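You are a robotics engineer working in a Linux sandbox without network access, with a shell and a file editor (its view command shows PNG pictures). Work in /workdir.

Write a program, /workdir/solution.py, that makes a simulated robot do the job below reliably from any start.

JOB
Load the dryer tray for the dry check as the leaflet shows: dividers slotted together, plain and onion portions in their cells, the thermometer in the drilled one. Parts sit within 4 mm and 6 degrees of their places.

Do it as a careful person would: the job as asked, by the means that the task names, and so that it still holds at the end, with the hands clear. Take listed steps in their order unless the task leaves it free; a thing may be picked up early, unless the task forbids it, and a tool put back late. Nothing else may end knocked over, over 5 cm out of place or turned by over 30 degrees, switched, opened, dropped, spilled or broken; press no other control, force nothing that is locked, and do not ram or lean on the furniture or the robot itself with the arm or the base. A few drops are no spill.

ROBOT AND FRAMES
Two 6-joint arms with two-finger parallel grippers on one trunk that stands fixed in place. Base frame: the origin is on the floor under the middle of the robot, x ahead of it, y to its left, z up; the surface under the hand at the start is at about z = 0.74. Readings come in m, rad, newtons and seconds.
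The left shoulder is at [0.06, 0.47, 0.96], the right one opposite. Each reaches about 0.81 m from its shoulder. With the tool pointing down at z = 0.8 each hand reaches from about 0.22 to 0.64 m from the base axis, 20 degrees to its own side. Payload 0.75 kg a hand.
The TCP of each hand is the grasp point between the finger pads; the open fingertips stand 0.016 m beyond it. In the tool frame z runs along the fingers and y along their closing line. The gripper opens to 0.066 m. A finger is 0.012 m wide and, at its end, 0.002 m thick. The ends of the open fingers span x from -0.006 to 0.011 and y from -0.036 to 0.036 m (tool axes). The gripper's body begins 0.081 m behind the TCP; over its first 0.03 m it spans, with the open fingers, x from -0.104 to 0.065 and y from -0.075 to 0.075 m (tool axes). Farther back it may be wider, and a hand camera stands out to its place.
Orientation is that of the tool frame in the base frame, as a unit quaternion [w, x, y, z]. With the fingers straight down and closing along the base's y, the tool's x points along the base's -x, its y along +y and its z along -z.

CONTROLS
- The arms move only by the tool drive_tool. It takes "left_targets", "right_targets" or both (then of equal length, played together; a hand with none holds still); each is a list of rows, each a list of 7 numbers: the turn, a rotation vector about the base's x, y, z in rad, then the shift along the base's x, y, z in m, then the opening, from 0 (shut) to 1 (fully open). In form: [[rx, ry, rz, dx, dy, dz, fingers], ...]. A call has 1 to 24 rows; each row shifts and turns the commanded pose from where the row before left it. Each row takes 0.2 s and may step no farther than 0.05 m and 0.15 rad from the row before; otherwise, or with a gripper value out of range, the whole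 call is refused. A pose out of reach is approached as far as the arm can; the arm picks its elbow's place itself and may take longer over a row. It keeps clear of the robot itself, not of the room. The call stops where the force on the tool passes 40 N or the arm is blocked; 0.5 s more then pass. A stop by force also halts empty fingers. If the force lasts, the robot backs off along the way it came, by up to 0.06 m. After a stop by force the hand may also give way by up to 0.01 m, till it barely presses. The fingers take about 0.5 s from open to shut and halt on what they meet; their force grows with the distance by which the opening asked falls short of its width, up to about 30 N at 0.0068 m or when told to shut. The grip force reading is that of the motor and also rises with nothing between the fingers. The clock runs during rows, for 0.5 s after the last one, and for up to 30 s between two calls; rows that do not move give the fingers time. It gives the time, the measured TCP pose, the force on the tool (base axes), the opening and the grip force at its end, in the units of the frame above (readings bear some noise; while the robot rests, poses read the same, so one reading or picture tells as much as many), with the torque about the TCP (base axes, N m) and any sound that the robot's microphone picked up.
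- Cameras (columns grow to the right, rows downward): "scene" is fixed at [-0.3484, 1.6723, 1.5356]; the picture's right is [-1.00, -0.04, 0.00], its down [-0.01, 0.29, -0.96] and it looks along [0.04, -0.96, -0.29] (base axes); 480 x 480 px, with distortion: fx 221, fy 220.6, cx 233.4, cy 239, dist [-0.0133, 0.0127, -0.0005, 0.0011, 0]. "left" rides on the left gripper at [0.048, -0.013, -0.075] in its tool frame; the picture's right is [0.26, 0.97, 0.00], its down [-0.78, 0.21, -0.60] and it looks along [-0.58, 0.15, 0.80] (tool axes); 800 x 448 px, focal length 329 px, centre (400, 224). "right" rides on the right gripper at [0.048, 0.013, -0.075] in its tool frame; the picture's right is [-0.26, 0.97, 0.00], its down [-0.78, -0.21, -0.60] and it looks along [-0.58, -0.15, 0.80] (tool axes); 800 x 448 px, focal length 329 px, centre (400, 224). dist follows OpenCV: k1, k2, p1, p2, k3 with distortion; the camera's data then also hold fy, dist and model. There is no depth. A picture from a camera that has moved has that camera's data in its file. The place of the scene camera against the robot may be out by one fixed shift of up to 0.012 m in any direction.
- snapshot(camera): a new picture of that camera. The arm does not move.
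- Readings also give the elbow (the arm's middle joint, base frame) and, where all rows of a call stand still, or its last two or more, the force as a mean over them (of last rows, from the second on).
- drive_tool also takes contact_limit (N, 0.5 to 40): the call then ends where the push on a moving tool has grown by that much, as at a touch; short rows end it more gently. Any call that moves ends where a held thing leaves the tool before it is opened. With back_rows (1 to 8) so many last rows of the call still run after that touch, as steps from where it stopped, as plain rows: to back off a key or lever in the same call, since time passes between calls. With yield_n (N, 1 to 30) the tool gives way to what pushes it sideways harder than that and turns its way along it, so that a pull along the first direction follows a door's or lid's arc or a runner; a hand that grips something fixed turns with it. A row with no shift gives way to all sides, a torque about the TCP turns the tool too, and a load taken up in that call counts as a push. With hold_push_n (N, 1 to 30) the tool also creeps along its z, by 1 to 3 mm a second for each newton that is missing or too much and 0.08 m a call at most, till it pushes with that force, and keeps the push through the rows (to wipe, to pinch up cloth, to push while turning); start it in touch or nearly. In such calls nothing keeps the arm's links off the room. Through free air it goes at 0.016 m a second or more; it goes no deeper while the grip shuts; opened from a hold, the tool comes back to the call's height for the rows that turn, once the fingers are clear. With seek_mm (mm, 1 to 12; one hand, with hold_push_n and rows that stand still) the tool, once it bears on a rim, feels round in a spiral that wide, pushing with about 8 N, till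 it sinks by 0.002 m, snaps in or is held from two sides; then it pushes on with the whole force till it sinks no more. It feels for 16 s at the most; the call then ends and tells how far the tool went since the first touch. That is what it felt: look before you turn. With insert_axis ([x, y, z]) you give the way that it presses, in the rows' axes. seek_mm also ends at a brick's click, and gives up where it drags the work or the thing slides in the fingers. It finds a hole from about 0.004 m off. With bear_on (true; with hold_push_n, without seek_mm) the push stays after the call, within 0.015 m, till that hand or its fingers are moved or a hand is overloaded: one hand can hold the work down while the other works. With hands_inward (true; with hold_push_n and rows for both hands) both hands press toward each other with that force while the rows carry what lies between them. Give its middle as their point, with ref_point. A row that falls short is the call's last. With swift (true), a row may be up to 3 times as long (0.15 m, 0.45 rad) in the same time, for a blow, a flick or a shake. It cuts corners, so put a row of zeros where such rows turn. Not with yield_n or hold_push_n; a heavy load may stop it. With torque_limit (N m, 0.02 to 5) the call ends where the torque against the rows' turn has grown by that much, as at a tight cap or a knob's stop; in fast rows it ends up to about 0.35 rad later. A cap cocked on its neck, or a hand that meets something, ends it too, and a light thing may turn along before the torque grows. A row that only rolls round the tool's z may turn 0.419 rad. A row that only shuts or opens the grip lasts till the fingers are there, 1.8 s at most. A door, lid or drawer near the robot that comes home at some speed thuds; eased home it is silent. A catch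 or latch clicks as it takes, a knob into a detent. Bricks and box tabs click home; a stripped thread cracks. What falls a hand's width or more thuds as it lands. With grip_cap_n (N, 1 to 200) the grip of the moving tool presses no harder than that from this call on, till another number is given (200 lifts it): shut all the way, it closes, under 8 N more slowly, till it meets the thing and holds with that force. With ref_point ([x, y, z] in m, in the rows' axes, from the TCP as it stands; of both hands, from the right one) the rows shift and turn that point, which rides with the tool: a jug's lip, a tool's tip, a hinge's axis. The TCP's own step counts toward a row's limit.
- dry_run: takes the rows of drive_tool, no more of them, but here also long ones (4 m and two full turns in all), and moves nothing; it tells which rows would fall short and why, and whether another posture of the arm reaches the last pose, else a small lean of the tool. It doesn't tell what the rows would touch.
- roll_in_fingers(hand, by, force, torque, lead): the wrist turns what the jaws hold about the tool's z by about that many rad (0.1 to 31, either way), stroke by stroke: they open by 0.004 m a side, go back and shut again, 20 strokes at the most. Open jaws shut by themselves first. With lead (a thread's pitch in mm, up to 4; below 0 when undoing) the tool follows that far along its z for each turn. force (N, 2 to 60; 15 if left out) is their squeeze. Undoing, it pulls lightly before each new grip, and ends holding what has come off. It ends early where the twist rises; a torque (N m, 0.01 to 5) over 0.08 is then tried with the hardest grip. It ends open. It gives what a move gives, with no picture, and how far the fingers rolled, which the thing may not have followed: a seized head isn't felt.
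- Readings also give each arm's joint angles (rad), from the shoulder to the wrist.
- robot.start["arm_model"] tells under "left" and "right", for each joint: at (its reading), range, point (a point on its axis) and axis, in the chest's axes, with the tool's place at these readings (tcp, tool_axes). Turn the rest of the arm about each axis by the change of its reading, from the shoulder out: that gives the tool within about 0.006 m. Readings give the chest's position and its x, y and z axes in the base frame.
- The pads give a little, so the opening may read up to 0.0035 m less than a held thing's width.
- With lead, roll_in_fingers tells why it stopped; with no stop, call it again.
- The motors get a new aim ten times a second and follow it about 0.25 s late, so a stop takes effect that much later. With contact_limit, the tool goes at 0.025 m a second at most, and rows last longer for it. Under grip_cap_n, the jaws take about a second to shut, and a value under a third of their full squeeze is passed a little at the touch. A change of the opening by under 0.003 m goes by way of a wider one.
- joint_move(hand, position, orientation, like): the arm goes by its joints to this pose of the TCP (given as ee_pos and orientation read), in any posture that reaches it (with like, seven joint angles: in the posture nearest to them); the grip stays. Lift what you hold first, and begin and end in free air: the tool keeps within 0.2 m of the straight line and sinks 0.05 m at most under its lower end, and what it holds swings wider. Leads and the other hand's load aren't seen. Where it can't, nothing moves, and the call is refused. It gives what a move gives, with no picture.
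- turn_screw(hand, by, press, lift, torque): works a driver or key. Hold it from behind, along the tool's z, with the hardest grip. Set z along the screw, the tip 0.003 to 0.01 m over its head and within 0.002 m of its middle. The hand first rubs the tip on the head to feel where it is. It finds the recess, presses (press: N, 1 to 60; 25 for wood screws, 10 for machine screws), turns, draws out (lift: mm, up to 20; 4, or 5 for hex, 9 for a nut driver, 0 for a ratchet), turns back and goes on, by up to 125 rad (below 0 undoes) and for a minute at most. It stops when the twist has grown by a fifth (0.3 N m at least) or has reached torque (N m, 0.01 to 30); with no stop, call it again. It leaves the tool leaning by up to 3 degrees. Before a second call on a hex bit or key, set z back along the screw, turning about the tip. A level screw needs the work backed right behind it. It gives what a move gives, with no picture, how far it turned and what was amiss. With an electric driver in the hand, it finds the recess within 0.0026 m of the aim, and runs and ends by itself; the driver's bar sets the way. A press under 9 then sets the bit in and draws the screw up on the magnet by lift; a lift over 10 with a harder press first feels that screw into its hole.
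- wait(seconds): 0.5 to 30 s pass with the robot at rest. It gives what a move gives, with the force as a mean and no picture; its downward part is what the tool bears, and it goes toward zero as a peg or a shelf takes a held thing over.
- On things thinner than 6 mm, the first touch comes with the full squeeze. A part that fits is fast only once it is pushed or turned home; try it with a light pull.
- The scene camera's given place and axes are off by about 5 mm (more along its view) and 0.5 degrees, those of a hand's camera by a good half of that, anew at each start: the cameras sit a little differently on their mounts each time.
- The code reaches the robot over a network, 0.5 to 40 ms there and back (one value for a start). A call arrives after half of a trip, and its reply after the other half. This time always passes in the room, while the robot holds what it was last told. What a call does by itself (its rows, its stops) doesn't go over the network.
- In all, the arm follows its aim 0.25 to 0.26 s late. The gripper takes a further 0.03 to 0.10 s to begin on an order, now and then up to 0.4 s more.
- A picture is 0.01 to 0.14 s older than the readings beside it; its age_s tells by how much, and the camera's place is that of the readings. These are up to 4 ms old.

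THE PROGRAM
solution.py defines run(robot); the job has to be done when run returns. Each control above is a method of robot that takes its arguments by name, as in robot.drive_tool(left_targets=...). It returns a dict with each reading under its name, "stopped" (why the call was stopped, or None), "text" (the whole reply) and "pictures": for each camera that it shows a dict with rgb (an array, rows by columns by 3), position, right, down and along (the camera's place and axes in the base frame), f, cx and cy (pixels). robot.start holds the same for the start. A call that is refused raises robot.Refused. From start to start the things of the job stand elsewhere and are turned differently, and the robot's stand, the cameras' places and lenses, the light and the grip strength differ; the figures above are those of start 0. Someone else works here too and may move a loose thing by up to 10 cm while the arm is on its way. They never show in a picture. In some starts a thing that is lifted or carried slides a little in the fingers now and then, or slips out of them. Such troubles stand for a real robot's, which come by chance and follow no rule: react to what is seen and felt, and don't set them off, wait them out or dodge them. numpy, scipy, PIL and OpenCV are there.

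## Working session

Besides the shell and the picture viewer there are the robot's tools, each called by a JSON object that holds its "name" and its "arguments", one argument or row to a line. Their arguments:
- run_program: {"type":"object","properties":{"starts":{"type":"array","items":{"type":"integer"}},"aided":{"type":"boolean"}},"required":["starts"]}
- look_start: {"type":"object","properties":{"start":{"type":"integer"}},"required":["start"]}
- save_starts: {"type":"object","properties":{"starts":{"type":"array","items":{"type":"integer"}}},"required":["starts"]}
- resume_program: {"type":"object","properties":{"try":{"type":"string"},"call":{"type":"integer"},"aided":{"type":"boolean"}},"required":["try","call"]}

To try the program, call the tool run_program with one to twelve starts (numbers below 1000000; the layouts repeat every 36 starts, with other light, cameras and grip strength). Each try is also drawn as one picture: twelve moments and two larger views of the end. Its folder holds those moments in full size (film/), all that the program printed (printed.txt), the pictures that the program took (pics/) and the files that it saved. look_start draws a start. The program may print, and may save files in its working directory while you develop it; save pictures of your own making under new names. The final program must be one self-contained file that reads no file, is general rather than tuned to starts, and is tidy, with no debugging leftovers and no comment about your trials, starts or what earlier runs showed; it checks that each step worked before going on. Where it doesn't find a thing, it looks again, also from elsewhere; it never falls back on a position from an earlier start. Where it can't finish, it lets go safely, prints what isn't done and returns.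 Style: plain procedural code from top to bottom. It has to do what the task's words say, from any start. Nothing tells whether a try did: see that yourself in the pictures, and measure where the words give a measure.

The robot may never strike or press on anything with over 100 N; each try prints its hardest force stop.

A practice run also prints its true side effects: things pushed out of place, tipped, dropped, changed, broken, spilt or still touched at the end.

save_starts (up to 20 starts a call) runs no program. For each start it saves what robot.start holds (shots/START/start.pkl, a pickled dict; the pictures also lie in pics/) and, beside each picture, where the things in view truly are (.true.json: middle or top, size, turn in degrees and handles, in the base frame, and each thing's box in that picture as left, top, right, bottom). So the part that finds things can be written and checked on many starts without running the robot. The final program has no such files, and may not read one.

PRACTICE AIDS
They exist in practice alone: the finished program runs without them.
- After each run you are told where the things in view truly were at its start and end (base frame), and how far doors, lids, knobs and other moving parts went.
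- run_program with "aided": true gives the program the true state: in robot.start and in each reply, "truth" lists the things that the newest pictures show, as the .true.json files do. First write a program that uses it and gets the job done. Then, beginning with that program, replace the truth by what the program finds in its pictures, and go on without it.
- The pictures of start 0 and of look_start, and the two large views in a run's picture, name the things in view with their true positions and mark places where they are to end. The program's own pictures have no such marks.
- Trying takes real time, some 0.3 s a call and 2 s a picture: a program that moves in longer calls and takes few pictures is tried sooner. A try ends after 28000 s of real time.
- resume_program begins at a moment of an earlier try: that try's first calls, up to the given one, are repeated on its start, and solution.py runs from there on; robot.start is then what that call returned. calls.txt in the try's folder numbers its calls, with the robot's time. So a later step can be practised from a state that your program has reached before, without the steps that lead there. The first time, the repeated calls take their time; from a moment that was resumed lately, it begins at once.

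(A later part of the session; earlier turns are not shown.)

```bash
cd /workdir/src && cat g_look.py f_plan.py
```

```text
# ------------------------------------------------------------------ keeping track of things

SURVEY = [(0.30, 0.33, 0.98, 0, -5), (0.36, 0.54, 0.98, 0, -5), (0.55, 0.54, 0.96, 0, 0), (0.54, 0.33, 0.96, 0, 0),
          (0.52, 0.40, 0.93, -100, -10), (0.45, 0.24, 0.87, -85, 20), (0.37, 0.15, 0.85, -15, 25),
          (0.47, 0.16, 0.92, 0, -10), (0.40, 0.14, 0.88, 85, -15), (0.42, 0.30, 0.94, 50, 10)]
SLID = np.array([0.003, 0.003, 1e-4, 1e-4, 1e-4, 0.008])
KNOWN = np.array([0.0003, 0.0003, 1e-4, 1e-4, 1e-4, 0.001])
RELEASED = np.array([0.001, 0.001, 1e-4, 1e-4, 1e-4, 0.02])
STILL = np.array([0.003, 0.003, 1e-4, 1e-4, 1e-4, 0.04])
PLACED = np.array([0.005, 0.005, 0.003, 0.05, 0.05, 0.06])
STANDING = np.array([0.004, 0.004, 0.002, 0.15, 0.15, 0.15])
FALLEN = np.array([0.02, 0.02, 0.012, 0.25, 0.25, 0.2])
HELD = np.array([0.004, 0.0006, 0.003, 0.012, 0.06, 0.012])


def parking(arm):
    return flat(0.3, 0.52 * arm.side, 0.95, 0) @ about(1, np.pi)


def park_others(w, busy, arch=0.04):
    """Take the hands that are not busy to their own sides, one after the other."""
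    for hand, arm in w.arms.items():
        if hand not in busy and np.linalg.norm(miss_of(w, {hand: parking(arm)})) > 0.05:
            travel(w, {hand: parking(arm)}, arch)


def go_to(w, goals):
    """Take empty, open hands to these poses, once any other hand is out of the way."""
    for arm in w.arms.values():
        arm.fingers = 1.0
    park_others(w, goals)
    travel(w, goals)


def survey(w, again):
    """Pictures of the whole table from both hands; each time again from somewhat other places."""
    views, chance = [], np.random.default_rng(again)
    for spot in SURVEY:
        x, y, z, yaw, lean = spot + min(again, 1) * chance.uniform((-0.04, 0, 0, -20, -6), (0, 0.04, 0.03, 20, 6))
        travel(w, {hand: flat(x, y * arm.side, z, np.radians(yaw) * arm.side) @ about(1, np.pi - np.radians(lean))
                   for hand, arm in w.arms.items()}, 0.04 * (not views))
        views += [look(w, hand, SURVEYING) for hand in HANDS]
    return views


def look_around(w, target, tilt=0.5, distance=0.22):
    """Three pictures of a spot from different sides, by the hand on its side."""
    arm = w.arms["left" if target[1] > 0 else "right"]
    views, outward = [], np.arctan2(*(target - arm.base[:3, 3])[1::-1])
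    for swing in (-1.1, 0, 1.1):
        _, tool = viewpoint(w, arm, target, outward + swing, tilt, distance)
        if tool is not None:
            go_to(w, {arm.name: tool})
            views.append(look(w, arm.name))
    return views


def sort_portion(thing, views):
    """Tell onion from plain by its yellower brown and its pale flakes, and the drilled one by its dark middle."""
    middle = place_of(thing.pose, (0, 0, 0.011))
    top = np.stack(np.meshgrid(np.arange(-36, 37), np.arange(-20, 21), [11]), axis=-1).reshape(-1, 3) / 1000
    for view in best_views(views, middle, 1):
        pixels = pixels_of(view.arm, camera_in(view), place_of(thing.pose, top))[0].reshape(41, 73, 2)
        free = sample(clear_of_fingers(view), pixels) > 250
        red, green, blue = np.moveaxis((sample(view.rgb, pixels) + 4) * view.arm.gains, 2, 0)
        if free.mean() > 0.5 and free[15:26, 31:42].all() and sight_quality(view, middle) > thing.sighting:
            flakes = np.percentile(np.log(green / cv2.medianBlur(np.uint8(np.clip(green, 1, 255)), 13))[free], 97)
            yellow = np.median(np.log(green**2 / red / blue)[free])
            hole = cv2.blur(green, (5, 5))[17:24, 33:40].min() / np.median(green[8:33, 24:49])
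            thing.sort = "drilled" if hole < 0.5 else "onion" if flakes + 2 * yellow > 0.34 else "plain"
            thing.sighting = sight_quality(view, middle)
            thing.features = flakes + 2 * yellow, hole  # dev


def refit(w, views, thing, doubt, doubts=(0.008, 0.005, 0.003, 0.0015, 0.001)):
    """Update a thing from the pictures; the tray and its contents count as one piece.

    That piece is trusted to stay under a portion. Dividers shove it about, the cross ones the long one on its own.
    """
    contents = [other for other in w.things if other.in_tray and other is not thing and other.name in COUNTS]
    if thing.name == "thermometer":
        match_again(w, views, thing, doubt)
    elif thing is w.tray:
        fit(w, views, [(thing, doubt)], contents, doubts)
        pooled = sum(other.seen * other.shown for other in contents) / (30 + sum(other.shown for other in contents))
        thing.seen, thing.ends_seen = max(thing.seen, pooled), max(thing.ends_seen, pooled)
    elif not over_tray(w, *where(w, thing)[:2, 3]):
        fit(w, views, [(thing, doubt)], doubts=doubts)
    else:
        fit(w, views, [(thing, doubt), (w.tray, KNOWN if thing.name == "portion" else SLID)], contents, doubts,
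            unseen=w.tray if thing.name == "cross" and contents else None)
        matched = [(other.seen - 0.25) * other.shown for other in contents or [w.tray]]
        if sum(matched) < -10:
            w.subject = w.tray
            raise Trouble("the tray is not where it was")


def locate(w, views, thing):
    """Update a thing that lies flat or, if that matches the pictures clearly better, aslant on others."""
    thing.in_tray = False
    expected = thing.pose
    refit(w, views, thing, PLACED if len(views) < 3 else FALLEN, (0.012, 0.008, 0.005, 0.003, 0.0015, 0.001))
    aslant, matched = thing.pose, thing.seen
    note(w, "aslant", thing, step_between(expected, thing.pose), matched)
    thing.pose = resting(w, thing.name, *expected[:2, 3], yaw_of(expected))
    refit(w, views, thing, LYING)
    note(w, "level", thing, step_between(expected, thing.pose), thing.seen)
    rise = place_of(aslant, CORNERS * thing.kind.size)[:, 2].max() - thing.pose[2, 3] - thing.kind.size[2] / 2
    if matched > thing.seen + 0.1 and rise > (0.01 if thing.name == "long" else 0.005):
        thing.pose, thing.seen = aslant, matched
    thing.in_tray = over_tray(w, *thing.pose[:2, 3])


def find_thermometer(w, spots):
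    """Look closely at these spots till one shows the thermometer lying there. Returns it, if found."""
    for spot in spots:
        views = look_around(w, spot, 0.6, 0.17)
        if len(views) > 1:
            on_tray = over_tray(w, *spot[:2])
            masks = [clear_of_fingers(view) if on_tray else clear_of_known(w, view) for view in views]
            score, share, pose = match_lying(w, views, masks, spot, 0.018)
            note(w, "spot", views, spot, pose)
            if score > (0.27 if on_tray else 0.18):
                w.things.append(new_thing("thermometer", pose))
                return w.things[-1]
    return None


def seek_thermometer(w):
    """Find the thermometer anew: where it was last, then round there, then all over the table."""
    last, thing = the(w, "thermometer"), None
    if last:
        forget(w, last)
        spot = np.r_[last.pose[:2, 3], BOARD_TOP + 0.008]
        thing = find_thermometer(w, [spot]) or find_thermometer(w, odd_spots(w, look_around(w, spot, distance=0.26), 2))
    if thing is None:
        w.surveys += 1
        thing = find_thermometer(w, odd_spots(w, survey(w, w.surveys), 4))
    if thing is None:
        raise Trouble("cannot find the thermometer")
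    return thing


def missing(w):
    counts = {name: count - sum(thing.name == name for thing in w.things) for name, count in COUNTS.items()}
    return {name: count for name, count in counts.items() if count > 0}


def forget(w, thing):
    w.things = [other for other in w.things if other is not thing]


def borne_out(thing):
    """Whether the last pictures matched a thing; a divider in the tray may lie in the portions' shade."""
    return thing.seen > (0.27 if thing.in_tray and thing.name != "portion" else 0.45) and thing.ends_seen > 0.45


def well_shown(views, thing):
    return max(sight_quality(view, thing.pose[:3, 3]) for view in views) > 4


def take_stock(w, views):
    """Update all that the pictures show well: forget what they belie, and find what is missing."""
    known = [thing for thing in w.things if thing.name in COUNTS]
    near = [thing for thing in known if well_shown(views, thing)]
    fit(w, views, [(w.tray, SLID)] + [(thing, STILL) for thing in near],
        [thing for thing in known if not well_shown(views, thing)], (0.006, 0.004, 0.0025, 0.0015, 0.001))
    for thing in [thing for thing in near if thing.shown > 60 and not borne_out(thing)]:
        confirm(w, views, thing)
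    for name, count in missing(w).items():
        covered = [new_thing(name, place) for place in open_places(w, name)[0]] if name in STEPS else []
        for thing in find_all(w, views, name, count + 4) + covered:
            if name in missing(w):
                w.things.append(thing)
                confirm(w, views, thing)
    for thing in w.things:
        if thing.name == "portion" and not thing.handled:
            sort_portion(thing, views)


def confirm(w, views, thing):
    """Find a thing near where it is thought to be, or forget it."""
    locate(w, views, thing)
    note(w, "found", thing)
    thing.inspected = False
    if not borne_out(thing) or thing.shown < 90:
        forget(w, thing)


def find_again(w, lost=None):
    """Look for what is missing: first round where a lost thing was, then all over the table."""
    if lost:
        views = look_around(w, np.r_[lost.pose[:2, 3], BOARD_TOP], distance=0.26)
        confirm(w, views, lost)
        take_stock(w, views)
    for _ in range(2):
        if missing(w):
            w.surveys += 1
            take_stock(w, survey(w, w.surveys))
    if missing(w):
        raise Trouble("cannot find every " + " and ".join(missing(w)))


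# ------------------------------------------------------------------ choosing grips and viewpoints

FINGERTIP, PINCH = 0.016, 0.010
HOVER, CLOSE, ENTRY = 0.062, 0.04, 0.022
CARRY_HEIGHT, MEETING_HEIGHT, LONGEST_TURN = 0.835, 0.99, 2.8
OPENINGS = {"portion": FULL_OPENING, "cross": 0.02, "long": 0.016, "tray": 0.02, "stem": 0.018, "dial": 0.046, "side": 0}
SEATED, LET_SINK, SLANTED_GRIP = 0.0293, 0.0065, about(1, np.pi - 0.52) @ shift(z=0.008 - FINGERTIP)
TWO_HANDED = ("long", "tray")
BODY_POINTS = np.array(list(itertools.product(np.linspace(-0.104, 0.065, 9), np.linspace(-0.075, 0.075, 7),
                                              (-0.081, -0.111))))
HAND_POINTS = np.vstack([BODY_POINTS, BODY_POINTS * (0.7, 0.9, 2)])


def finger_points(width):
    return np.array([(x * (0.007 + 0.2 * depth) + 0.001, side * (width / 2 + out * (0.002 + 0.41 * depth)),
                      FINGERTIP - depth) for depth in (0, 0.005, 0.01, 0.016, 0.024, 0.035, 0.05)
                     for x in (-1, -0.33, 0.33, 1) for side in (-1, 1) for out in (0, 1)])


def hand_boxes(tool, width):
    """A gripper's fingers, body and wrist, as boxes with their poses."""
    return [(tool, block(0.05, width + 0.05, 0.07, x=0.005, z=-0.046)),
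            (tool, block(0.169, 0.15, 0.03, x=-0.0195, z=-0.096)), (tool, block(0.14, 0.13, 0.15, x=0.01, z=-0.186))]


def boxes_of(things):
    return [(thing.pose, solid) for thing in things if thing.hand is None for solid in thing.kind.solids]


def room_boxes(w, left_out=None):
    """The table, what stands behind the board, and the things, as boxes with their poses."""
    return ([(np.eye(4), block(4, 4, 0.2, z=TABLE_TOP - 0.1))] + surroundings(w)
            + boxes_of(thing for thing in w.things if thing is not left_out))


def obstacles(boxes):
    """Boxes as their inverse poses and half sizes."""
    return (np.array([inverse(pose @ shift(*corners.mean(axis=0))) for pose, corners in boxes]),
            np.array([(corners[1] - corners[0]) / 2 for _, corners in boxes]))


def clearance(around, points):
    """The least distance from the points to the obstacles; below zero they are inside."""
    poses, halves = around
    beyond = np.abs(points @ poses[:, :3, :3].transpose(0, 2, 1) + poses[:, None, :3, 3]) - halves[:, None]
    return (np.linalg.norm(np.maximum(beyond, 0), axis=2) + np.minimum(beyond.max(axis=2), 0)).min()


def crowding(around, tool, width):
    """A cost for the gripper's coming too near to anything at this pose."""
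    return (max(0, 0.004 - clearance(around, place_of(tool, finger_points(width)))) * 1500
            + max(0, 0.012 - clearance(around, place_of(tool, BODY_POINTS))) * 2000)


def drawn_back(tools, height):
    """Tool poses drawn back from a grip till they are this much higher, with the grip well in the camera's view."""
    tools, aside = tools.copy(), 0.014
    depths = (height - aside * tools[..., 2:3, 0]) / tools[..., 2:3, 2]
    tools[..., :3, 3] += aside * tools[..., :3, 0] + depths * tools[..., :3, 2]
    return tools


def lifted(pose, height=CARRY_HEIGHT):
    return shift(z=height - pose[2, 3]) @ pose


def pinches(spots):
    """Grips across a thing's y at spots (x, y, lowest point of the fingers, cost) and at any lean:
    the tool's poses in the thing's frame, and their costs."""
    tools, costs = [], []
    for (x, y, z, cost), flip, lean in itertools.product(spots, (0, np.pi), np.radians(np.arange(-35, 51, 5))):
        height = z + (FINGERTIP - PINCH) * np.cos(lean) + 0.007 * abs(np.sin(lean))
        tools.append(flat(x, y, height, flip) @ about(1, np.pi - lean) @ shift(z=-PINCH))
        costs.append(cost)
    return np.array(tools), np.array(costs)


def round_grips(spots, angles):
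    """Grips across the thermometer's axis at spots (z, depth in the fingers, cost), from all sides and at these angles
    (degrees, cost) to that axis: the tool's poses in its frame, and their costs."""
    choices = list(itertools.product(spots, angles, np.radians(np.arange(0, 360, 15))))
    return (np.array([flat(0, 0, z, spin) @ about(1, np.radians(angle)) @ shift(z=depth - FINGERTIP)
                      for (z, depth, _), (angle, _), spin in choices]),
            np.array([spot[2] + angle[1] for spot, angle, _ in choices]))


def pokes(x, y):
    """Shut fingers with their tips at a spot beside a thing, from all sides and at any lean:
    the tool's poses in its frame, and their costs."""
    choices = list(itertools.product((-0.004, -0.001, 0.002), np.radians(np.arange(0, 360, 15)),
                                     np.radians(np.arange(0, 51, 5))))
    return (np.array([flat(x, y, z + 0.007 * np.sin(lean), heading) @ about(1, np.pi - lean) @ shift(z=-FINGERTIP)
                      for z, heading, lean in choices]), np.array([300 * (z + 0.004) for z, _, _ in choices]))


def both_ways(offsets):
    return sorted({sign * offset for offset in offsets for sign in (-1, 1)})


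GRIPS = {
    "portion": pinches([(x, 0, z, 5000 * x**2 + 200 * (z + 0.006)) for x in both_ways((0, 0.008, 0.016, 0.026, 0.033, 0.039))
                        for z in (-0.006, -0.001)]),
    "cross": pinches([(x, 0, z, 1200 * x**2 + 450 * (z + 0.004)) for x in both_ways((0.017, 0.023, 0.03, 0.04, 0.05, 0.06))
                      for z in (-0.004, 0.0015)]),
    "long": pinches([(x, 0, z, 10 * abs(abs(x) - 0.19) + 450 * (z + 0.004)) for x in both_ways((0.11, 0.19, 0.215))
                     for z in (-0.004, 0.001)]),
    "tray": pinches([(x, -0.098, 0.001, 10 * abs(abs(x) - 0.2)) for x in both_ways((0.1, 0.2, 0.22))]),
    "stem": round_grips([(-0.027, 0.007, 0), (-0.022, 0.004, 1), (-0.018, 0.003, 2)],
                        [(angle, (angle / 80) ** 4) for angle in range(-100, 101, 10)]),
    "dial": round_grips([(0, 0.008, 0), (0, 0.003, 1)], [(angle, 0) for angle in range(0, 360, 10)]),
}


def plan_grip(thing, part, start, goal, arm, around, limit, choices=None):
    """The cheapest grip with which an arm takes a thing by this part from the start to the goal: its cost and pose."""
    tools, costs = choices or GRIPS[part]
    for pose in (start, goal):
        heights = (pose @ tools)[:, 2, :3]
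        leans = np.arctan2(-heights[:, 0], -heights[:, 2])
        costs = np.where(np.abs(leans - 0.13) < 0.92, costs + 2 * (leans - 0.1) ** 2 + 10 * heights[:, 1] ** 2, np.inf)
    tools, costs = tools[costs < limit], costs[costs < limit]
    way = [nudged(start, share * step_between(start, goal)) for share in np.linspace(0, 1, 7)]
    way = [start, *(way if part in ("tray", "side") else map(lifted, way)), goal]
    q = joints_for(arm, np.array([drawn_back(start @ tools, HOVER), *(pose @ tools for pose in way),
                                  drawn_back(goal @ tools, HOVER)]))
    margins = np.minimum(q - JOINT_LOW, JOINT_HIGH - q).min(axis=(0, 2))
    usable = (margins > 0) & (np.abs(np.diff(q, axis=0)).max(axis=(0, 2)) < 1.2)
    if part in TWO_HANDED:
        usable &= (tools[:, :3, 3] @ start[1, :3]) * arm.side > 0
    costs = costs + 20 * np.maximum(0.12 - margins, 0) + 5 * np.maximum(STRETCHED_ELBOW - 0.07 - q[..., 2].min(axis=0), 0)
    costs, best = np.where(usable, costs, np.inf), None
    for i in np.argsort(costs)[:150]:
        if costs[i] >= limit:
            break
        cost = costs[i] + sum(crowding(around, pose @ tools[i], OPENINGS[part])
                              for pose in ([start] if part == "tray" else [start, goal]))
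        if part in ("stem", "side"):
            cost += 2 * crowding(obstacles([(np.eye(4), thing.kind.solids[0])]), tools[i], OPENINGS[part])
        if cost < limit:
            limit, best = cost, (cost, tools[i])
    return best


def new_plan(thing, part, grips, end, cost):
    """How to move a thing: the part to hold it by, the tools' poses in its frame by hand, its end pose and the cost."""
    return SimpleNamespace(thing=thing, part=part, grips=grips, end=end, cost=cost)


def plan_move(w, thing, start, goal=None, limit=25.0):
    """The cheapest plan to move a thing or, without a goal, to lift it. Dividers and portions may end
    either way round, and a portion may be gripped a little rolled, which reaches farther."""
    around, best = obstacles(room_boxes(w, thing)), None
    rolls = (0, -0.11, 0.11, -0.2, 0.2) if thing.name == "portion" else [0]
    parts = ("stem", "dial") if thing.name == "thermometer" else [thing.name]
    holders, flips = [HANDS] if thing.name in TWO_HANDED else list(zip(HANDS)), (0, np.pi)
    if goal is None or thing.name == "thermometer":
        flips = [0]
    elif thing.name in TWO_HANDED or np.linalg.norm(goal[:3, 3] - start[:3, 3]) < 0.02 and abs(goal[:3, 0] @ start[:3, 0]) > 0.8:
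        flips = [np.pi * (goal[:3, 0] @ start[:3, 0] < 0)]
    for roll, part, flip, hands in itertools.product(rolls, parts, flips, holders):
        choices = about(0, roll) @ GRIPS[part][0], GRIPS[part][1] + 200 * roll**2
        end = start if goal is None else goal @ about(2, flip)
        grips = [plan_grip(thing, part, start, end, w.arms[hand], around, limit, choices) for hand in hands]
        if all(grips) and np.linalg.norm(step_between(start, end)[3:]) < LONGEST_TURN:
            limit = max(cost for cost, _ in grips)
            best = new_plan(thing, part, {hand: tool for hand, (_, tool) in zip(hands, grips)}, end, limit)
    return best


def body_points(thing, pose):
    """Points in the lower half of a thing at this pose."""
    return place_of(pose, list(itertools.product(np.linspace(-0.5, 0.5, 9), (-0.5, 0, 0.5), (-0.5, 0))) * thing.kind.size)


def plan_push(w, thing):
    """The cheapest push beside one end of a portion that turns it about its other end till it can be gripped.
    A push toward the robot costs more, as the portion may catch on the board's edge."""
    start, best, limit = flat(*thing.pose[:3, 3], yaw_of(thing.pose)), None, 80.0
    around, hand = obstacles(room_boxes(w, thing)), "left" if thing.pose[1, 3] > w.tray.pose[1, 3] else "right"
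    room = min(clearance(around, body_points(thing, start)), 0.002) - 0.002
    for x, y, out in itertools.product((-1, 1), (-1, 1), (0.04, 0.049)):
        choices = pokes(0.035 * x, out * y)
        for angle in (0.35, 0.6, 0.85, 1.1):
            end = start @ shift(-0.04 * x) @ about(2, -x * y * angle) @ shift(0.04 * x)
            if clearance(around, body_points(thing, end)) < room:
                break
            stroke = place_of(end, (0.035 * x, (out - 0.007) * y, 0)) - place_of(start, (0.035 * x, out * y, 0))
            push = plan_grip(thing, "side", start, shift(*stroke) @ start, w.arms[hand], around, 45, choices)
            cost = push and push[0] + 1000 * (out - 0.04) + 15 * (stroke[0] < 0)
            grip = push and plan_move(w, thing, resting(w, thing.name, *end[:2, 3], yaw_of(end)), None, (limit - cost) / 2)
            if grip:
                limit = cost + 2 * grip.cost
                best = new_plan(thing, "side", {hand: inverse(thing.pose) @ start @ push[1]}, end, limit)
                best.stroke = stroke
    return best


def plan_offer(w, thing, start):
    """The left hand's best grip on the stem of the thermometer where it lies."""
    best = plan_grip(thing, "stem", start, start, w.arms["left"], obstacles(room_boxes(w, thing)), 25)
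    return best and new_plan(thing, "stem", {"left": best[1]}, start, best[0])


def plan_entry(w, thing, portion):
    """The right hand's grip on the dial for standing the thermometer in a portion. It slants, to see the stem,
    and leaves the joints room for a thermometer that leans."""
    def margin(goal):
        tools = np.array([goal @ about(1, lean) @ SLANTED_GRIP for lean in (-0.2, 0, 0.2)])
        return min(joint_margin(w.arms["right"], np.r_[tools, drawn_back(tools, HOVER)]).min(), 0.12)

    place = place_of(portion.pose, (0, 0, SEATED + LET_SINK))
    goal = max((flat(*place, heading) for heading in np.radians([10, 0, 20, -10, 30, -20])), key=margin)
    if margin(goal) < -0.1:
        raise Trouble("the hole is out of reach")
    return new_plan(thing, "dial", {"right": SLANTED_GRIP}, goal, 0)


def meeting_cost(left, right):
    """A cost for the hand that holds the stem and the one that takes the dial coming too near to each other."""
    others = place_of(right, np.vstack([finger_points(2 * DIAL_RADIUS), finger_points(OPENINGS["dial"])]))
    fingers = np.linalg.norm(place_of(left, finger_points(2 * STEM_RADIUS))[:, None] - others, axis=2).min()
    bodies = min(clearance(obstacles(hand_boxes(a, OPENINGS["dial"])), place_of(b, HAND_POINTS))
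                 for a, b in ((left, right), (right, left)))
    return 600 * max(0, 0.008 - fingers) + 500 * max(0, 0.045 - bodies) if bodies > 0.02 else np.inf


def posture_costs(arm, tools):
    """Costs for holding these poses in the air: for joints near their limits, a twisted wrist or a low hand."""
    margins = np.minimum(joint_margin(arm, tools), joint_margin(arm, tools @ shift(z=-HOVER)))
    twist = ((joints_for(arm, tools)[:, 3:] - (0, 1.3, 0)) ** 2).sum(axis=1)
    lowest = (HAND_POINTS @ tools[:, 2, :3].T).min(axis=0) + tools[:, 2, 3]
    costs = 20 * np.maximum(0.25 - margins, 0) + 0.3 * twist + tools[:, 2, 2]
    return np.where((margins > 0.03) & (lowest > TABLE_TOP + 0.11), costs, np.inf)


def plan_meeting(w, stem_grip, dial_grip):
    """Poses in which the left hand holds out the thermometer by its stem and the right one takes its dial."""
    spins = np.array([about(2, spin) for spin in np.radians(np.arange(0, 360, 15))])
    nearness = [meeting_cost(stem_grip, spin @ dial_grip) for spin in spins]
    nearness, limit, best = np.array([np.roll(nearness, i) for i in range(len(spins))]), np.inf, None
    for heading, tilt in itertools.product(np.radians(np.arange(-150, -29, 15)), np.radians(np.arange(45, 136, 15))):
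        poses = flat(w.tray.pose[0, 3] - 0.18, 0, MEETING_HEIGHT, heading) @ about(1, tilt) @ spins
        costs = (nearness + posture_costs(w.arms["left"], poses @ stem_grip)[:, None]
                 + posture_costs(w.arms["right"], poses @ dial_grip))
        if costs.min() < limit:
            left, right = np.unravel_index(costs.argmin(), costs.shape)
            limit, best = costs.min(), (poses[left] @ stem_grip, poses[right] @ dial_grip)
    if best is None:
        raise Trouble("the hands cannot meet")
    note(w, "meeting", limit, meeting_cost(*best))
    return best


def viewpoint(w, arm, target, heading, tilt, distance, others=()):
    """A free pose from which an arm's camera sees the target past the fingertips, as nearly as can be along
    this heading, tilt from the vertical and distance. Other boxes may be in the way. Returns its cost, too."""
    sight = arm.mount[:3, :3] @ unit(np.array([0, -0.38, 1]))
    changes = np.array(list(itertools.product(np.radians(np.arange(-180, 180, 15)),
                                              np.radians(np.arange(-50, 21, 10)), (0, 0.04, 0.08, 0.14))))
    tools = np.array([flat(*target, heading + swing) @ about(1, np.pi + 0.26 - tilt - lean)
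                      @ shift(*-(arm.mount[:3, 3] + (distance + farther) * sight)) for swing, lean, farther in changes])
    costs = np.abs(changes) @ (1, 1.3, 8) + 4 * np.maximum(STRETCHED_ELBOW - joints_for(arm, tools)[:, 2], 0)
    costs = np.where(joint_margin(arm, tools) > 0.03, costs, np.inf)
    around = obstacles(room_boxes(w) + list(others))
    for i in np.argsort(costs)[:np.isfinite(costs).sum()]:
        if clearance(around, place_of(tools[i], np.vstack([finger_points(FULL_OPENING), HAND_POINTS]))) > 0.025:
            return costs[i], tools[i]
    return np.inf, None
```

```bash
cd /workdir/src && cat h_handle.py
```

```text
# ------------------------------------------------------------------ picking and placing

ROUGHLY, AFLOAT, FIRST_TOUCH = 0.006, 0.0025, 0.055
WIDTHS = {"portion": (0.05, 0.0615), "cross": (0.0008, 0.006), "long": (0.0008, 0.006), "tray": (0.002, 0.012),
          "stem": (0.0006, 0.005), "dial": (0.012, 0.032), "side": (-0.004, 0.004)}
ENTRIES = {"long": ENTRY, "cross": 0.013, "portion": ENTRY, "thermometer": 0.018}
TRIES = ((0, 0), (0, 0.0022), (0, -0.0022), (0.002, 0), (-0.002, 0))
SLIPS = sorted(itertools.product((0, -0.012, 0.012), (0, 0.008, 0.015), (0, -0.2, 0.2, -0.45, 0.45)),
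               key=lambda slip: np.abs(slip) @ (30, 20, 1))


def check_grip(w, plan):
    low, high = WIDTHS[plan.part]
    if not all(low <= w.arms[hand].width <= high for hand in plan.grips):
        raise Trouble(f"the {plan.thing.name} is not in the fingers")


def squared(grip, planned):
    """A tool's pose in a thing's frame, once the fingers have centred the thing and turned it square."""
    closing = planned[:3, 1]
    return nudged(grip, np.r_[closing * (closing @ (planned - grip)[:3, 3]), np.cross(grip[:3, 1], closing)])


def tools_for(plan, pose):
    """The poses of the hands that put the thing at this pose."""
    return {hand: pose @ grip for hand, grip in plan.grips.items()}


def touch(w, thing):
    """Note that a thing is being handled, so that it has to be measured again."""
    thing.handled, thing.inspected, thing.tolerance, w.finished = thing.handled + 1, False, ROUGHLY, False


def stands(thing):
    return thing.name == "thermometer" and thing.pose[2, 2] > 0.9


def reach_for(w, plan):
    """Look at the thing from close by, then lower the open fingers to it."""
    thing, hands = plan.thing, list(plan.grips)
    goals = tools_for(plan, thing.pose)
    go_to(w, {hand: drawn_back(tool, HOVER) for hand, tool in goals.items()})
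    line(w, {hand: drawn_back(tool, CLOSE) for hand, tool in goals.items()}, 0.012, rest=2)
    views, expected, sort = [look(w, hand) for hand in hands], thing.pose, thing.sort
    measured = thing.name in COUNTS and thing.in_tray and thing.inspected
    refit(w, views, thing, KNOWN if measured else SLID if len(hands) > 1 else STILL)
    note(w, "before", thing, step_between(expected, thing.pose))
    if thing.seen < (0.15 if thing.name == "thermometer" else 0.35) or thing.ends_seen < 0.3:
        raise Trouble(f"the {thing.name} is not where it was")
    if thing.name == "portion" and not thing.handled:
        sort_portion(thing, views)
        if thing.sort != sort:
            raise Trouble(f"the portion is {thing.sort}, not {sort}")
    for hand in hands:
        w.arms[hand].fingers = OPENINGS[plan.part] / FULL_OPENING
    goals = tools_for(plan, thing.pose)
    settle(w, raised(goals, ENTRY), 0.0012)
    line(w, goals, 0.008, touching=True)
    note(w, "down", thing, miss_of(w, goals))
    if stands(thing):
        settle(w, goals, 0.0008)
    elif 0.003 < np.linalg.norm(miss_of(w, goals)) < 0.009:
        for hand in hands:
            w.arms[hand].play = np.clip(w.arms[hand].play, -1, 1)
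        line(w, goals, 0.008, touching=True)
        note(w, "down again", thing, miss_of(w, goals))
    if np.linalg.norm(miss_of(w, goals)) > 0.006:
        raise Trouble(f"the fingers are held up on their way to the {thing.name}")
    touch(w, thing)


def take_hold(w, plan):
    """Close the fingers on a thing; on a portion in two stages, as a quick grip may flip one that lies aslant."""
    thing, hands = plan.thing, list(plan.grips)
    reach_for(w, plan)
    if plan.part == "portion":
        set_fingers(w, hands, FIRST_TOUCH)
    set_fingers(w, hands, 0)
    note(w, "shut", thing, miss_of(w, tools_for(plan, thing.pose)))
    check_grip(w, plan)
    plan.grips = {hand: squared(inverse(thing.pose) @ tool_pose(w.arms[hand]), grip) for hand, grip in plan.grips.items()}


def let_go(w, plan):
    """Open the fingers and draw them back. Returns pictures of the thing from there."""
    thing, hands = plan.thing, list(plan.grips)
    thing.pose, thing.hand = where(w, thing), None
    set_fingers(w, hands, OPENINGS[plan.part])
    tools = {hand: tool_pose(w.arms[hand]) for hand in hands}
    line(w, raised(tools, ENTRY + 0.004), 0.013, rest=0)
    line(w, {hand: drawn_back(tool, HOVER) for hand, tool in tools.items()}, 0.02, rest=1)
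    set_fingers(w, hands, FULL_OPENING)
    return [look(w, hand) for hand in hands]


def watchers_for(w, hand, target):
    """Bring the other hand's camera to where it sees the target from its own side. Returns that hand, if any."""
    other = w.arms[HANDS[hand == "left"]]
    _, tool = viewpoint(w, other, target, -other.side * np.pi / 2, 1.0, 0.22,
                        hand_boxes(tool_pose(w.arms[hand]), w.arms[hand].width))
    if tool is None:
        return []
    travel(w, {other.name: tool})
    return [other.name]


def see_held(w, plan, watchers, base=None):
    """Find how the thing sits in the fingers, as against what it is going onto; it may have slid or swung in them.
    Returns whether it is found."""
    check_grip(w, plan)
    thing, held, doubt = plan.thing, plan.thing.pose, HELD
    views = [look(w, hand) for hand in plan.grips] + [look(w, hand, WATCHING) for hand in watchers]
    if base and base.sort == "drilled":
        views, doubt = [view for view in views if centre_on_hole(view, base)], HELD * (1, 3, 1, 1, 1, 1)
        note(w, "hole", [(view.arm.name, mm(view.slack[:2])) for view in views])
        if not views:
            raise Trouble("the hole is not where it was")
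    if thing.name in TWO_HANDED:
        refit(w, views, thing, KNOWN)
        note(w, "held", thing, step_between(held, thing.pose))
        return True
    enough, matches = 0.2 if thing.name == "thermometer" else 0.55, []
    for along, down, swing in SLIPS:
        thing.pose = shift(along, 0, PINCH + down) @ about(1, swing) @ shift(z=-PINCH) @ held
        refit(w, views, thing, doubt)
        matches.append((thing.seen * min(2 * thing.ends_seen, 1) * (1 if matches else 1.35), thing.pose))
        if matches[-1][0] > 1.35 * enough:
            break
    score, thing.pose = max(matches, key=lambda match: match[0])
    note(w, "held", thing, step_between(held, thing.pose), len(matches), score)
    if score < enough:
        thing.pose = held
    plan.grips = {thing.hand: inverse(thing.pose)}
    return score >= enough


def check_held(w, plan, watchers, base=None):
    if not see_held(w, plan, watchers, base):
        raise Trouble(f"the {plan.thing.name} sits badly in the fingers")


def check_room(w, plan, goal):
    """See that the hands, as they now hold the thing, can still put it at the goal."""
    around = obstacles(room_boxes(w, plan.thing))
    for hand, tool in tools_for(plan, goal).items():
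        if joint_margin(w.arms[hand], tool) < -0.06 or clearance(around, place_of(tool, BODY_POINTS)) < 0:
            raise Trouble(f"the {plan.thing.name} has swung too far in the fingers")


def set_down(w, plan, base, place):
    """Lower the held thing to a place in the base thing's frame, or just beside, till it sits; a portion whose end
    has caught on something goes away from that. Returns any hand that watches."""
    thing, watchers = plan.thing, []
    line(w, tools_for(plan, lifted(base.pose @ place)), 0.025, rest=2 * (thing.name == "portion"))
    if np.linalg.norm(step_between(where(w, thing), base.pose @ place)[3:]) > 0.3:
        raise Trouble(f"the {thing.name} cannot be turned to its place")
    if thing.name == "portion":
        see_held(w, plan, [])
        check_room(w, plan, base.pose @ place)
    line(w, tools_for(plan, shift(z=0.03) @ base.pose @ place), 0.012, rest=2)
    if base.sort in ("long", "drilled"):
        watchers = watchers_for(w, thing.hand, where(w, thing)[:3, 3] - (0, 0, 0.03 * (base.sort == "drilled")))
    aside = None
    for usual in TRIES:
        check_held(w, plan, watchers, base)
        check_room(w, plan, base.pose @ place)
        tipped = where(w, thing)[:2, 2]
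        caught = aside is not None and thing.name == "portion" and np.linalg.norm(tipped) > 0.06
        aside = aside + 0.002 * unit(tipped) if caught else np.array(usual)
        goals = tools_for(plan, shift(*aside) @ base.pose @ place)
        if thing.name == "cross":
            line(w, raised(goals, ENTRY), 0.008)
        settle(w, raised(goals, ENTRIES[thing.name]))
        note(w, "entry", thing, miss_of(w, raised(goals, ENTRIES[thing.name])))
        line(w, goals, 0.006, touching=True)
        miss = miss_of(w, goals)
        note(w, "lower", thing, miss)
        if miss[2] > -0.005:
            goals = tools_for(plan, base.pose @ place)
            if thing.name != "thermometer" and np.abs(miss_of(w, goals)[:2]).max() > 0.0012:
                settle(w, raised(goals, AFLOAT - min(miss[2], 0)), 0.0011)
                note(w, "lower again", thing, miss_of(w, goals))
            return watchers
        line(w, raised(goals, 0.032), 0.012, rest=2)
    raise Trouble(f"the {thing.name} does not go down into its place")


def back_off(w, hand):
    """Open a hand in the air and draw it back along its fingers."""
    set_fingers(w, [hand], w.arms[hand].width + 0.016)
    line(w, {hand: tool_pose(w.arms[hand]) @ shift(z=-0.03)}, 0.012, rest=0)
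    w.arms[hand].fingers = 1.0
    line(w, {hand: tool_pose(w.arms[hand]) @ shift(0.014, 0, -0.04)}, 0.02, rest=3)


def hand_over(w, plan, onward):
    """Pass the thermometer from the left hand, which holds its stem, to the right hand, which takes its dial."""
    thing, left, right = plan.thing, w.arms["left"], w.arms["right"]
    offer, take = plan_meeting(w, plan.grips["left"], onward.grips["right"])
    grip = plan.grips["left"] @ inverse(offer) @ take
    line(w, {"left": lifted(tool_pose(left), MEETING_HEIGHT)}, 0.025, rest=0)
    travel(w, {"left": offer}, arch=0)
    travel(w, {"right": where(w, thing) @ grip @ shift(0.014, 0, -HOVER)}, arch=0.02)
    try:
        check_held(w, plan, ["right"])
        goal = where(w, thing) @ grip
        right.fingers = OPENINGS["dial"] / FULL_OPENING
        line(w, {"right": goal @ shift(z=-0.025)}, 0.012)
        settle(w, {"right": goal}, 0.0013, axes=3)
        note(w, "meet", thing, miss_of(w, {"right": goal}))
        set_fingers(w, ["right"], 0)
        note(w, "shut", thing, miss_of(w, {"right": goal}))
        check_grip(w, onward)
    except Trouble:
        back_off(w, "right")
        raise
    taken = onward.grips["right"] @ inverse(grip) @ squared(inverse(where(w, thing)) @ tool_pose(right), grip)
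    thing.pose, thing.hand = inverse(taken), "right"
    plan.part, plan.grips, plan.end = "dial", {"right": taken}, onward.end
    back_off(w, "left")
    check_held(w, plan, ["left"])
    park_others(w, ["right"], arch=0)
    travel(w, {"right": lifted(plan.end @ taken, MEETING_HEIGHT)}, arch=0)


def lowest(thing, pose):
    return min(place_of(pose, (low + high) / 2 + CORNERS * (high - low))[:, 2].min() for low, high in thing.kind.solids)


def put_back(w, plan, origin, tools):
    """Return a held thing to where it lay and the tools took it, as deep as it now hangs in the fingers.
    A thermometer that has changed hands is set down before the tray."""
    thing, held = plan.thing, where(w, plan.thing)
    line(w, tools_for(plan, lifted(held, max(held[2, 3], CARRY_HEIGHT))), 0.016)
    if thing.hand in tools:
        end = tools[thing.hand] @ thing.pose
        end = shift(z=lowest(thing, origin) - lowest(thing, end)) @ end
    else:
        end = frame(plan.end[:3, :3], (w.tray.pose[0, 3] - 0.18, -0.05, BOARD_TOP + STEM_END + 0.002))
    if thing.name == "thermometer":
        travel(w, tools_for(plan, lifted(end, MEETING_HEIGHT)), arch=0)
    for pose in (lifted(end), end):
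        line(w, tools_for(plan, pose), 0.016, touching=True)


def carry(w, plan, base, onward=None):
    """Pick a thing up and set it down at the end of the plan, or of an onward plan for the other hand.
    That end rides with the base thing."""
    thing, hand = plan.thing, next(iter(plan.grips))
    place, standing = inverse(base.pose) @ (onward or plan).end, stands(thing)
    take_hold(w, plan)
    origin, tools = thing.pose, tools_for(plan, thing.pose)
    thing.pose, thing.hand, thing.in_tray = inverse(plan.grips[hand]), hand, False
    try:
        if standing:
            line(w, tools_for(plan, origin @ shift(z=0.018)), 0.003, rest=0)
        line(w, tools_for(plan, origin @ shift(z=0.04) if standing else lifted(origin)), 0.016, rest=0)
        check_grip(w, plan)
        if onward:
            hand_over(w, plan, onward)
        watchers = set_down(w, plan, base, place)
    except Trouble:
        park_others(w, plan.grips, arch=0)
        holding = [w.arms[hand].width > WIDTHS["stem"][0] for hand in plan.grips]
        if all(holding):
            put_back(w, plan, origin, tools)
        elif any(holding):
            line(w, tools_for(plan, lifted(where(w, thing), TRAY_FLOOR + 0.032)), 0.016)
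        raise
    views = let_go(w, plan) + [look(w, hand, WATCHING) for hand in watchers]
    park_others(w, plan.grips)
    if thing.name == "portion":
        thing.pose = resting(w, thing.name, *thing.pose[:2, 3], yaw_of(thing.pose))
        refit(w, views, thing, RELEASED, (0.004, 0.002, 0.001))
    if thing.name in ("long", "cross") or thing.name == "portion" and thing.seen < 0.45:
        locate(w, views, thing)
    thing.in_tray = over_tray(w, *thing.pose[:2, 3])
    note(w, "placed", thing, step_between(base.pose @ place, thing.pose))
    if thing.name != "thermometer" and (thing.seen < 0.4 or not lies_at(thing, base.pose @ place)):
        raise Trouble(f"the {thing.name} is not where it was put")


def slide(w, plan):
    """Shift the tray on the board, or a thing by a little in the tray, by as much as the plan says."""
    thing, change = plan.thing, inverse(plan.thing.pose) @ plan.end
    take_hold(w, plan)
    end = thing.pose @ change
    goals = raised(tools_for(plan, end), AFLOAT * (thing is not w.tray))
    settle(w, goals, touching=thing is w.tray)
    note(w, "slid", thing, miss_of(w, goals))
    move_to(w, thing, shift(*-miss_of(w, goals)[:2]) @ end)
    refit(w, let_go(w, plan), thing, LYING if thing is w.tray else KNOWN, (0.012, 0.008, 0.004, 0.002, 0.001))
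    note(w, "slid to", thing, step_between(end, thing.pose))
    if thing.seen < 0.3:
        raise Trouble(f"the {thing.name} is not where it was put")


def push_round(w, plan):
    """Turn a portion where it lies with the tips of the shut fingers, and find it again."""
    thing = plan.thing
    take_hold(w, plan)
    for share in (1, 0.85):
        line(w, tools_for(plan, shift(*share * plan.stroke) @ thing.pose), 0.006)
    thing.pose = resting(w, thing.name, *plan.end[:2, 3], yaw_of(plan.end))
    let_go(w, plan)
    find_again(w, thing)


def withdraw(w):
    """Let go of everything and raise the hands."""
    for thing in w.things:
        thing.pose, thing.hand = where(w, thing), None
    for hand, arm in w.arms.items():
        tool = tool_pose(arm)
        if arm.fingers < 1 or tool[2, 3] < CARRY_HEIGHT:
            set_fingers(w, [hand], arm.width + 0.016)
            line(w, {hand: shift(z=max(CARRY_HEIGHT + 0.01 - tool[2, 3], 0.02)) @ tool}, 0.016)
            set_fingers(w, [hand], FULL_OPENING)
```

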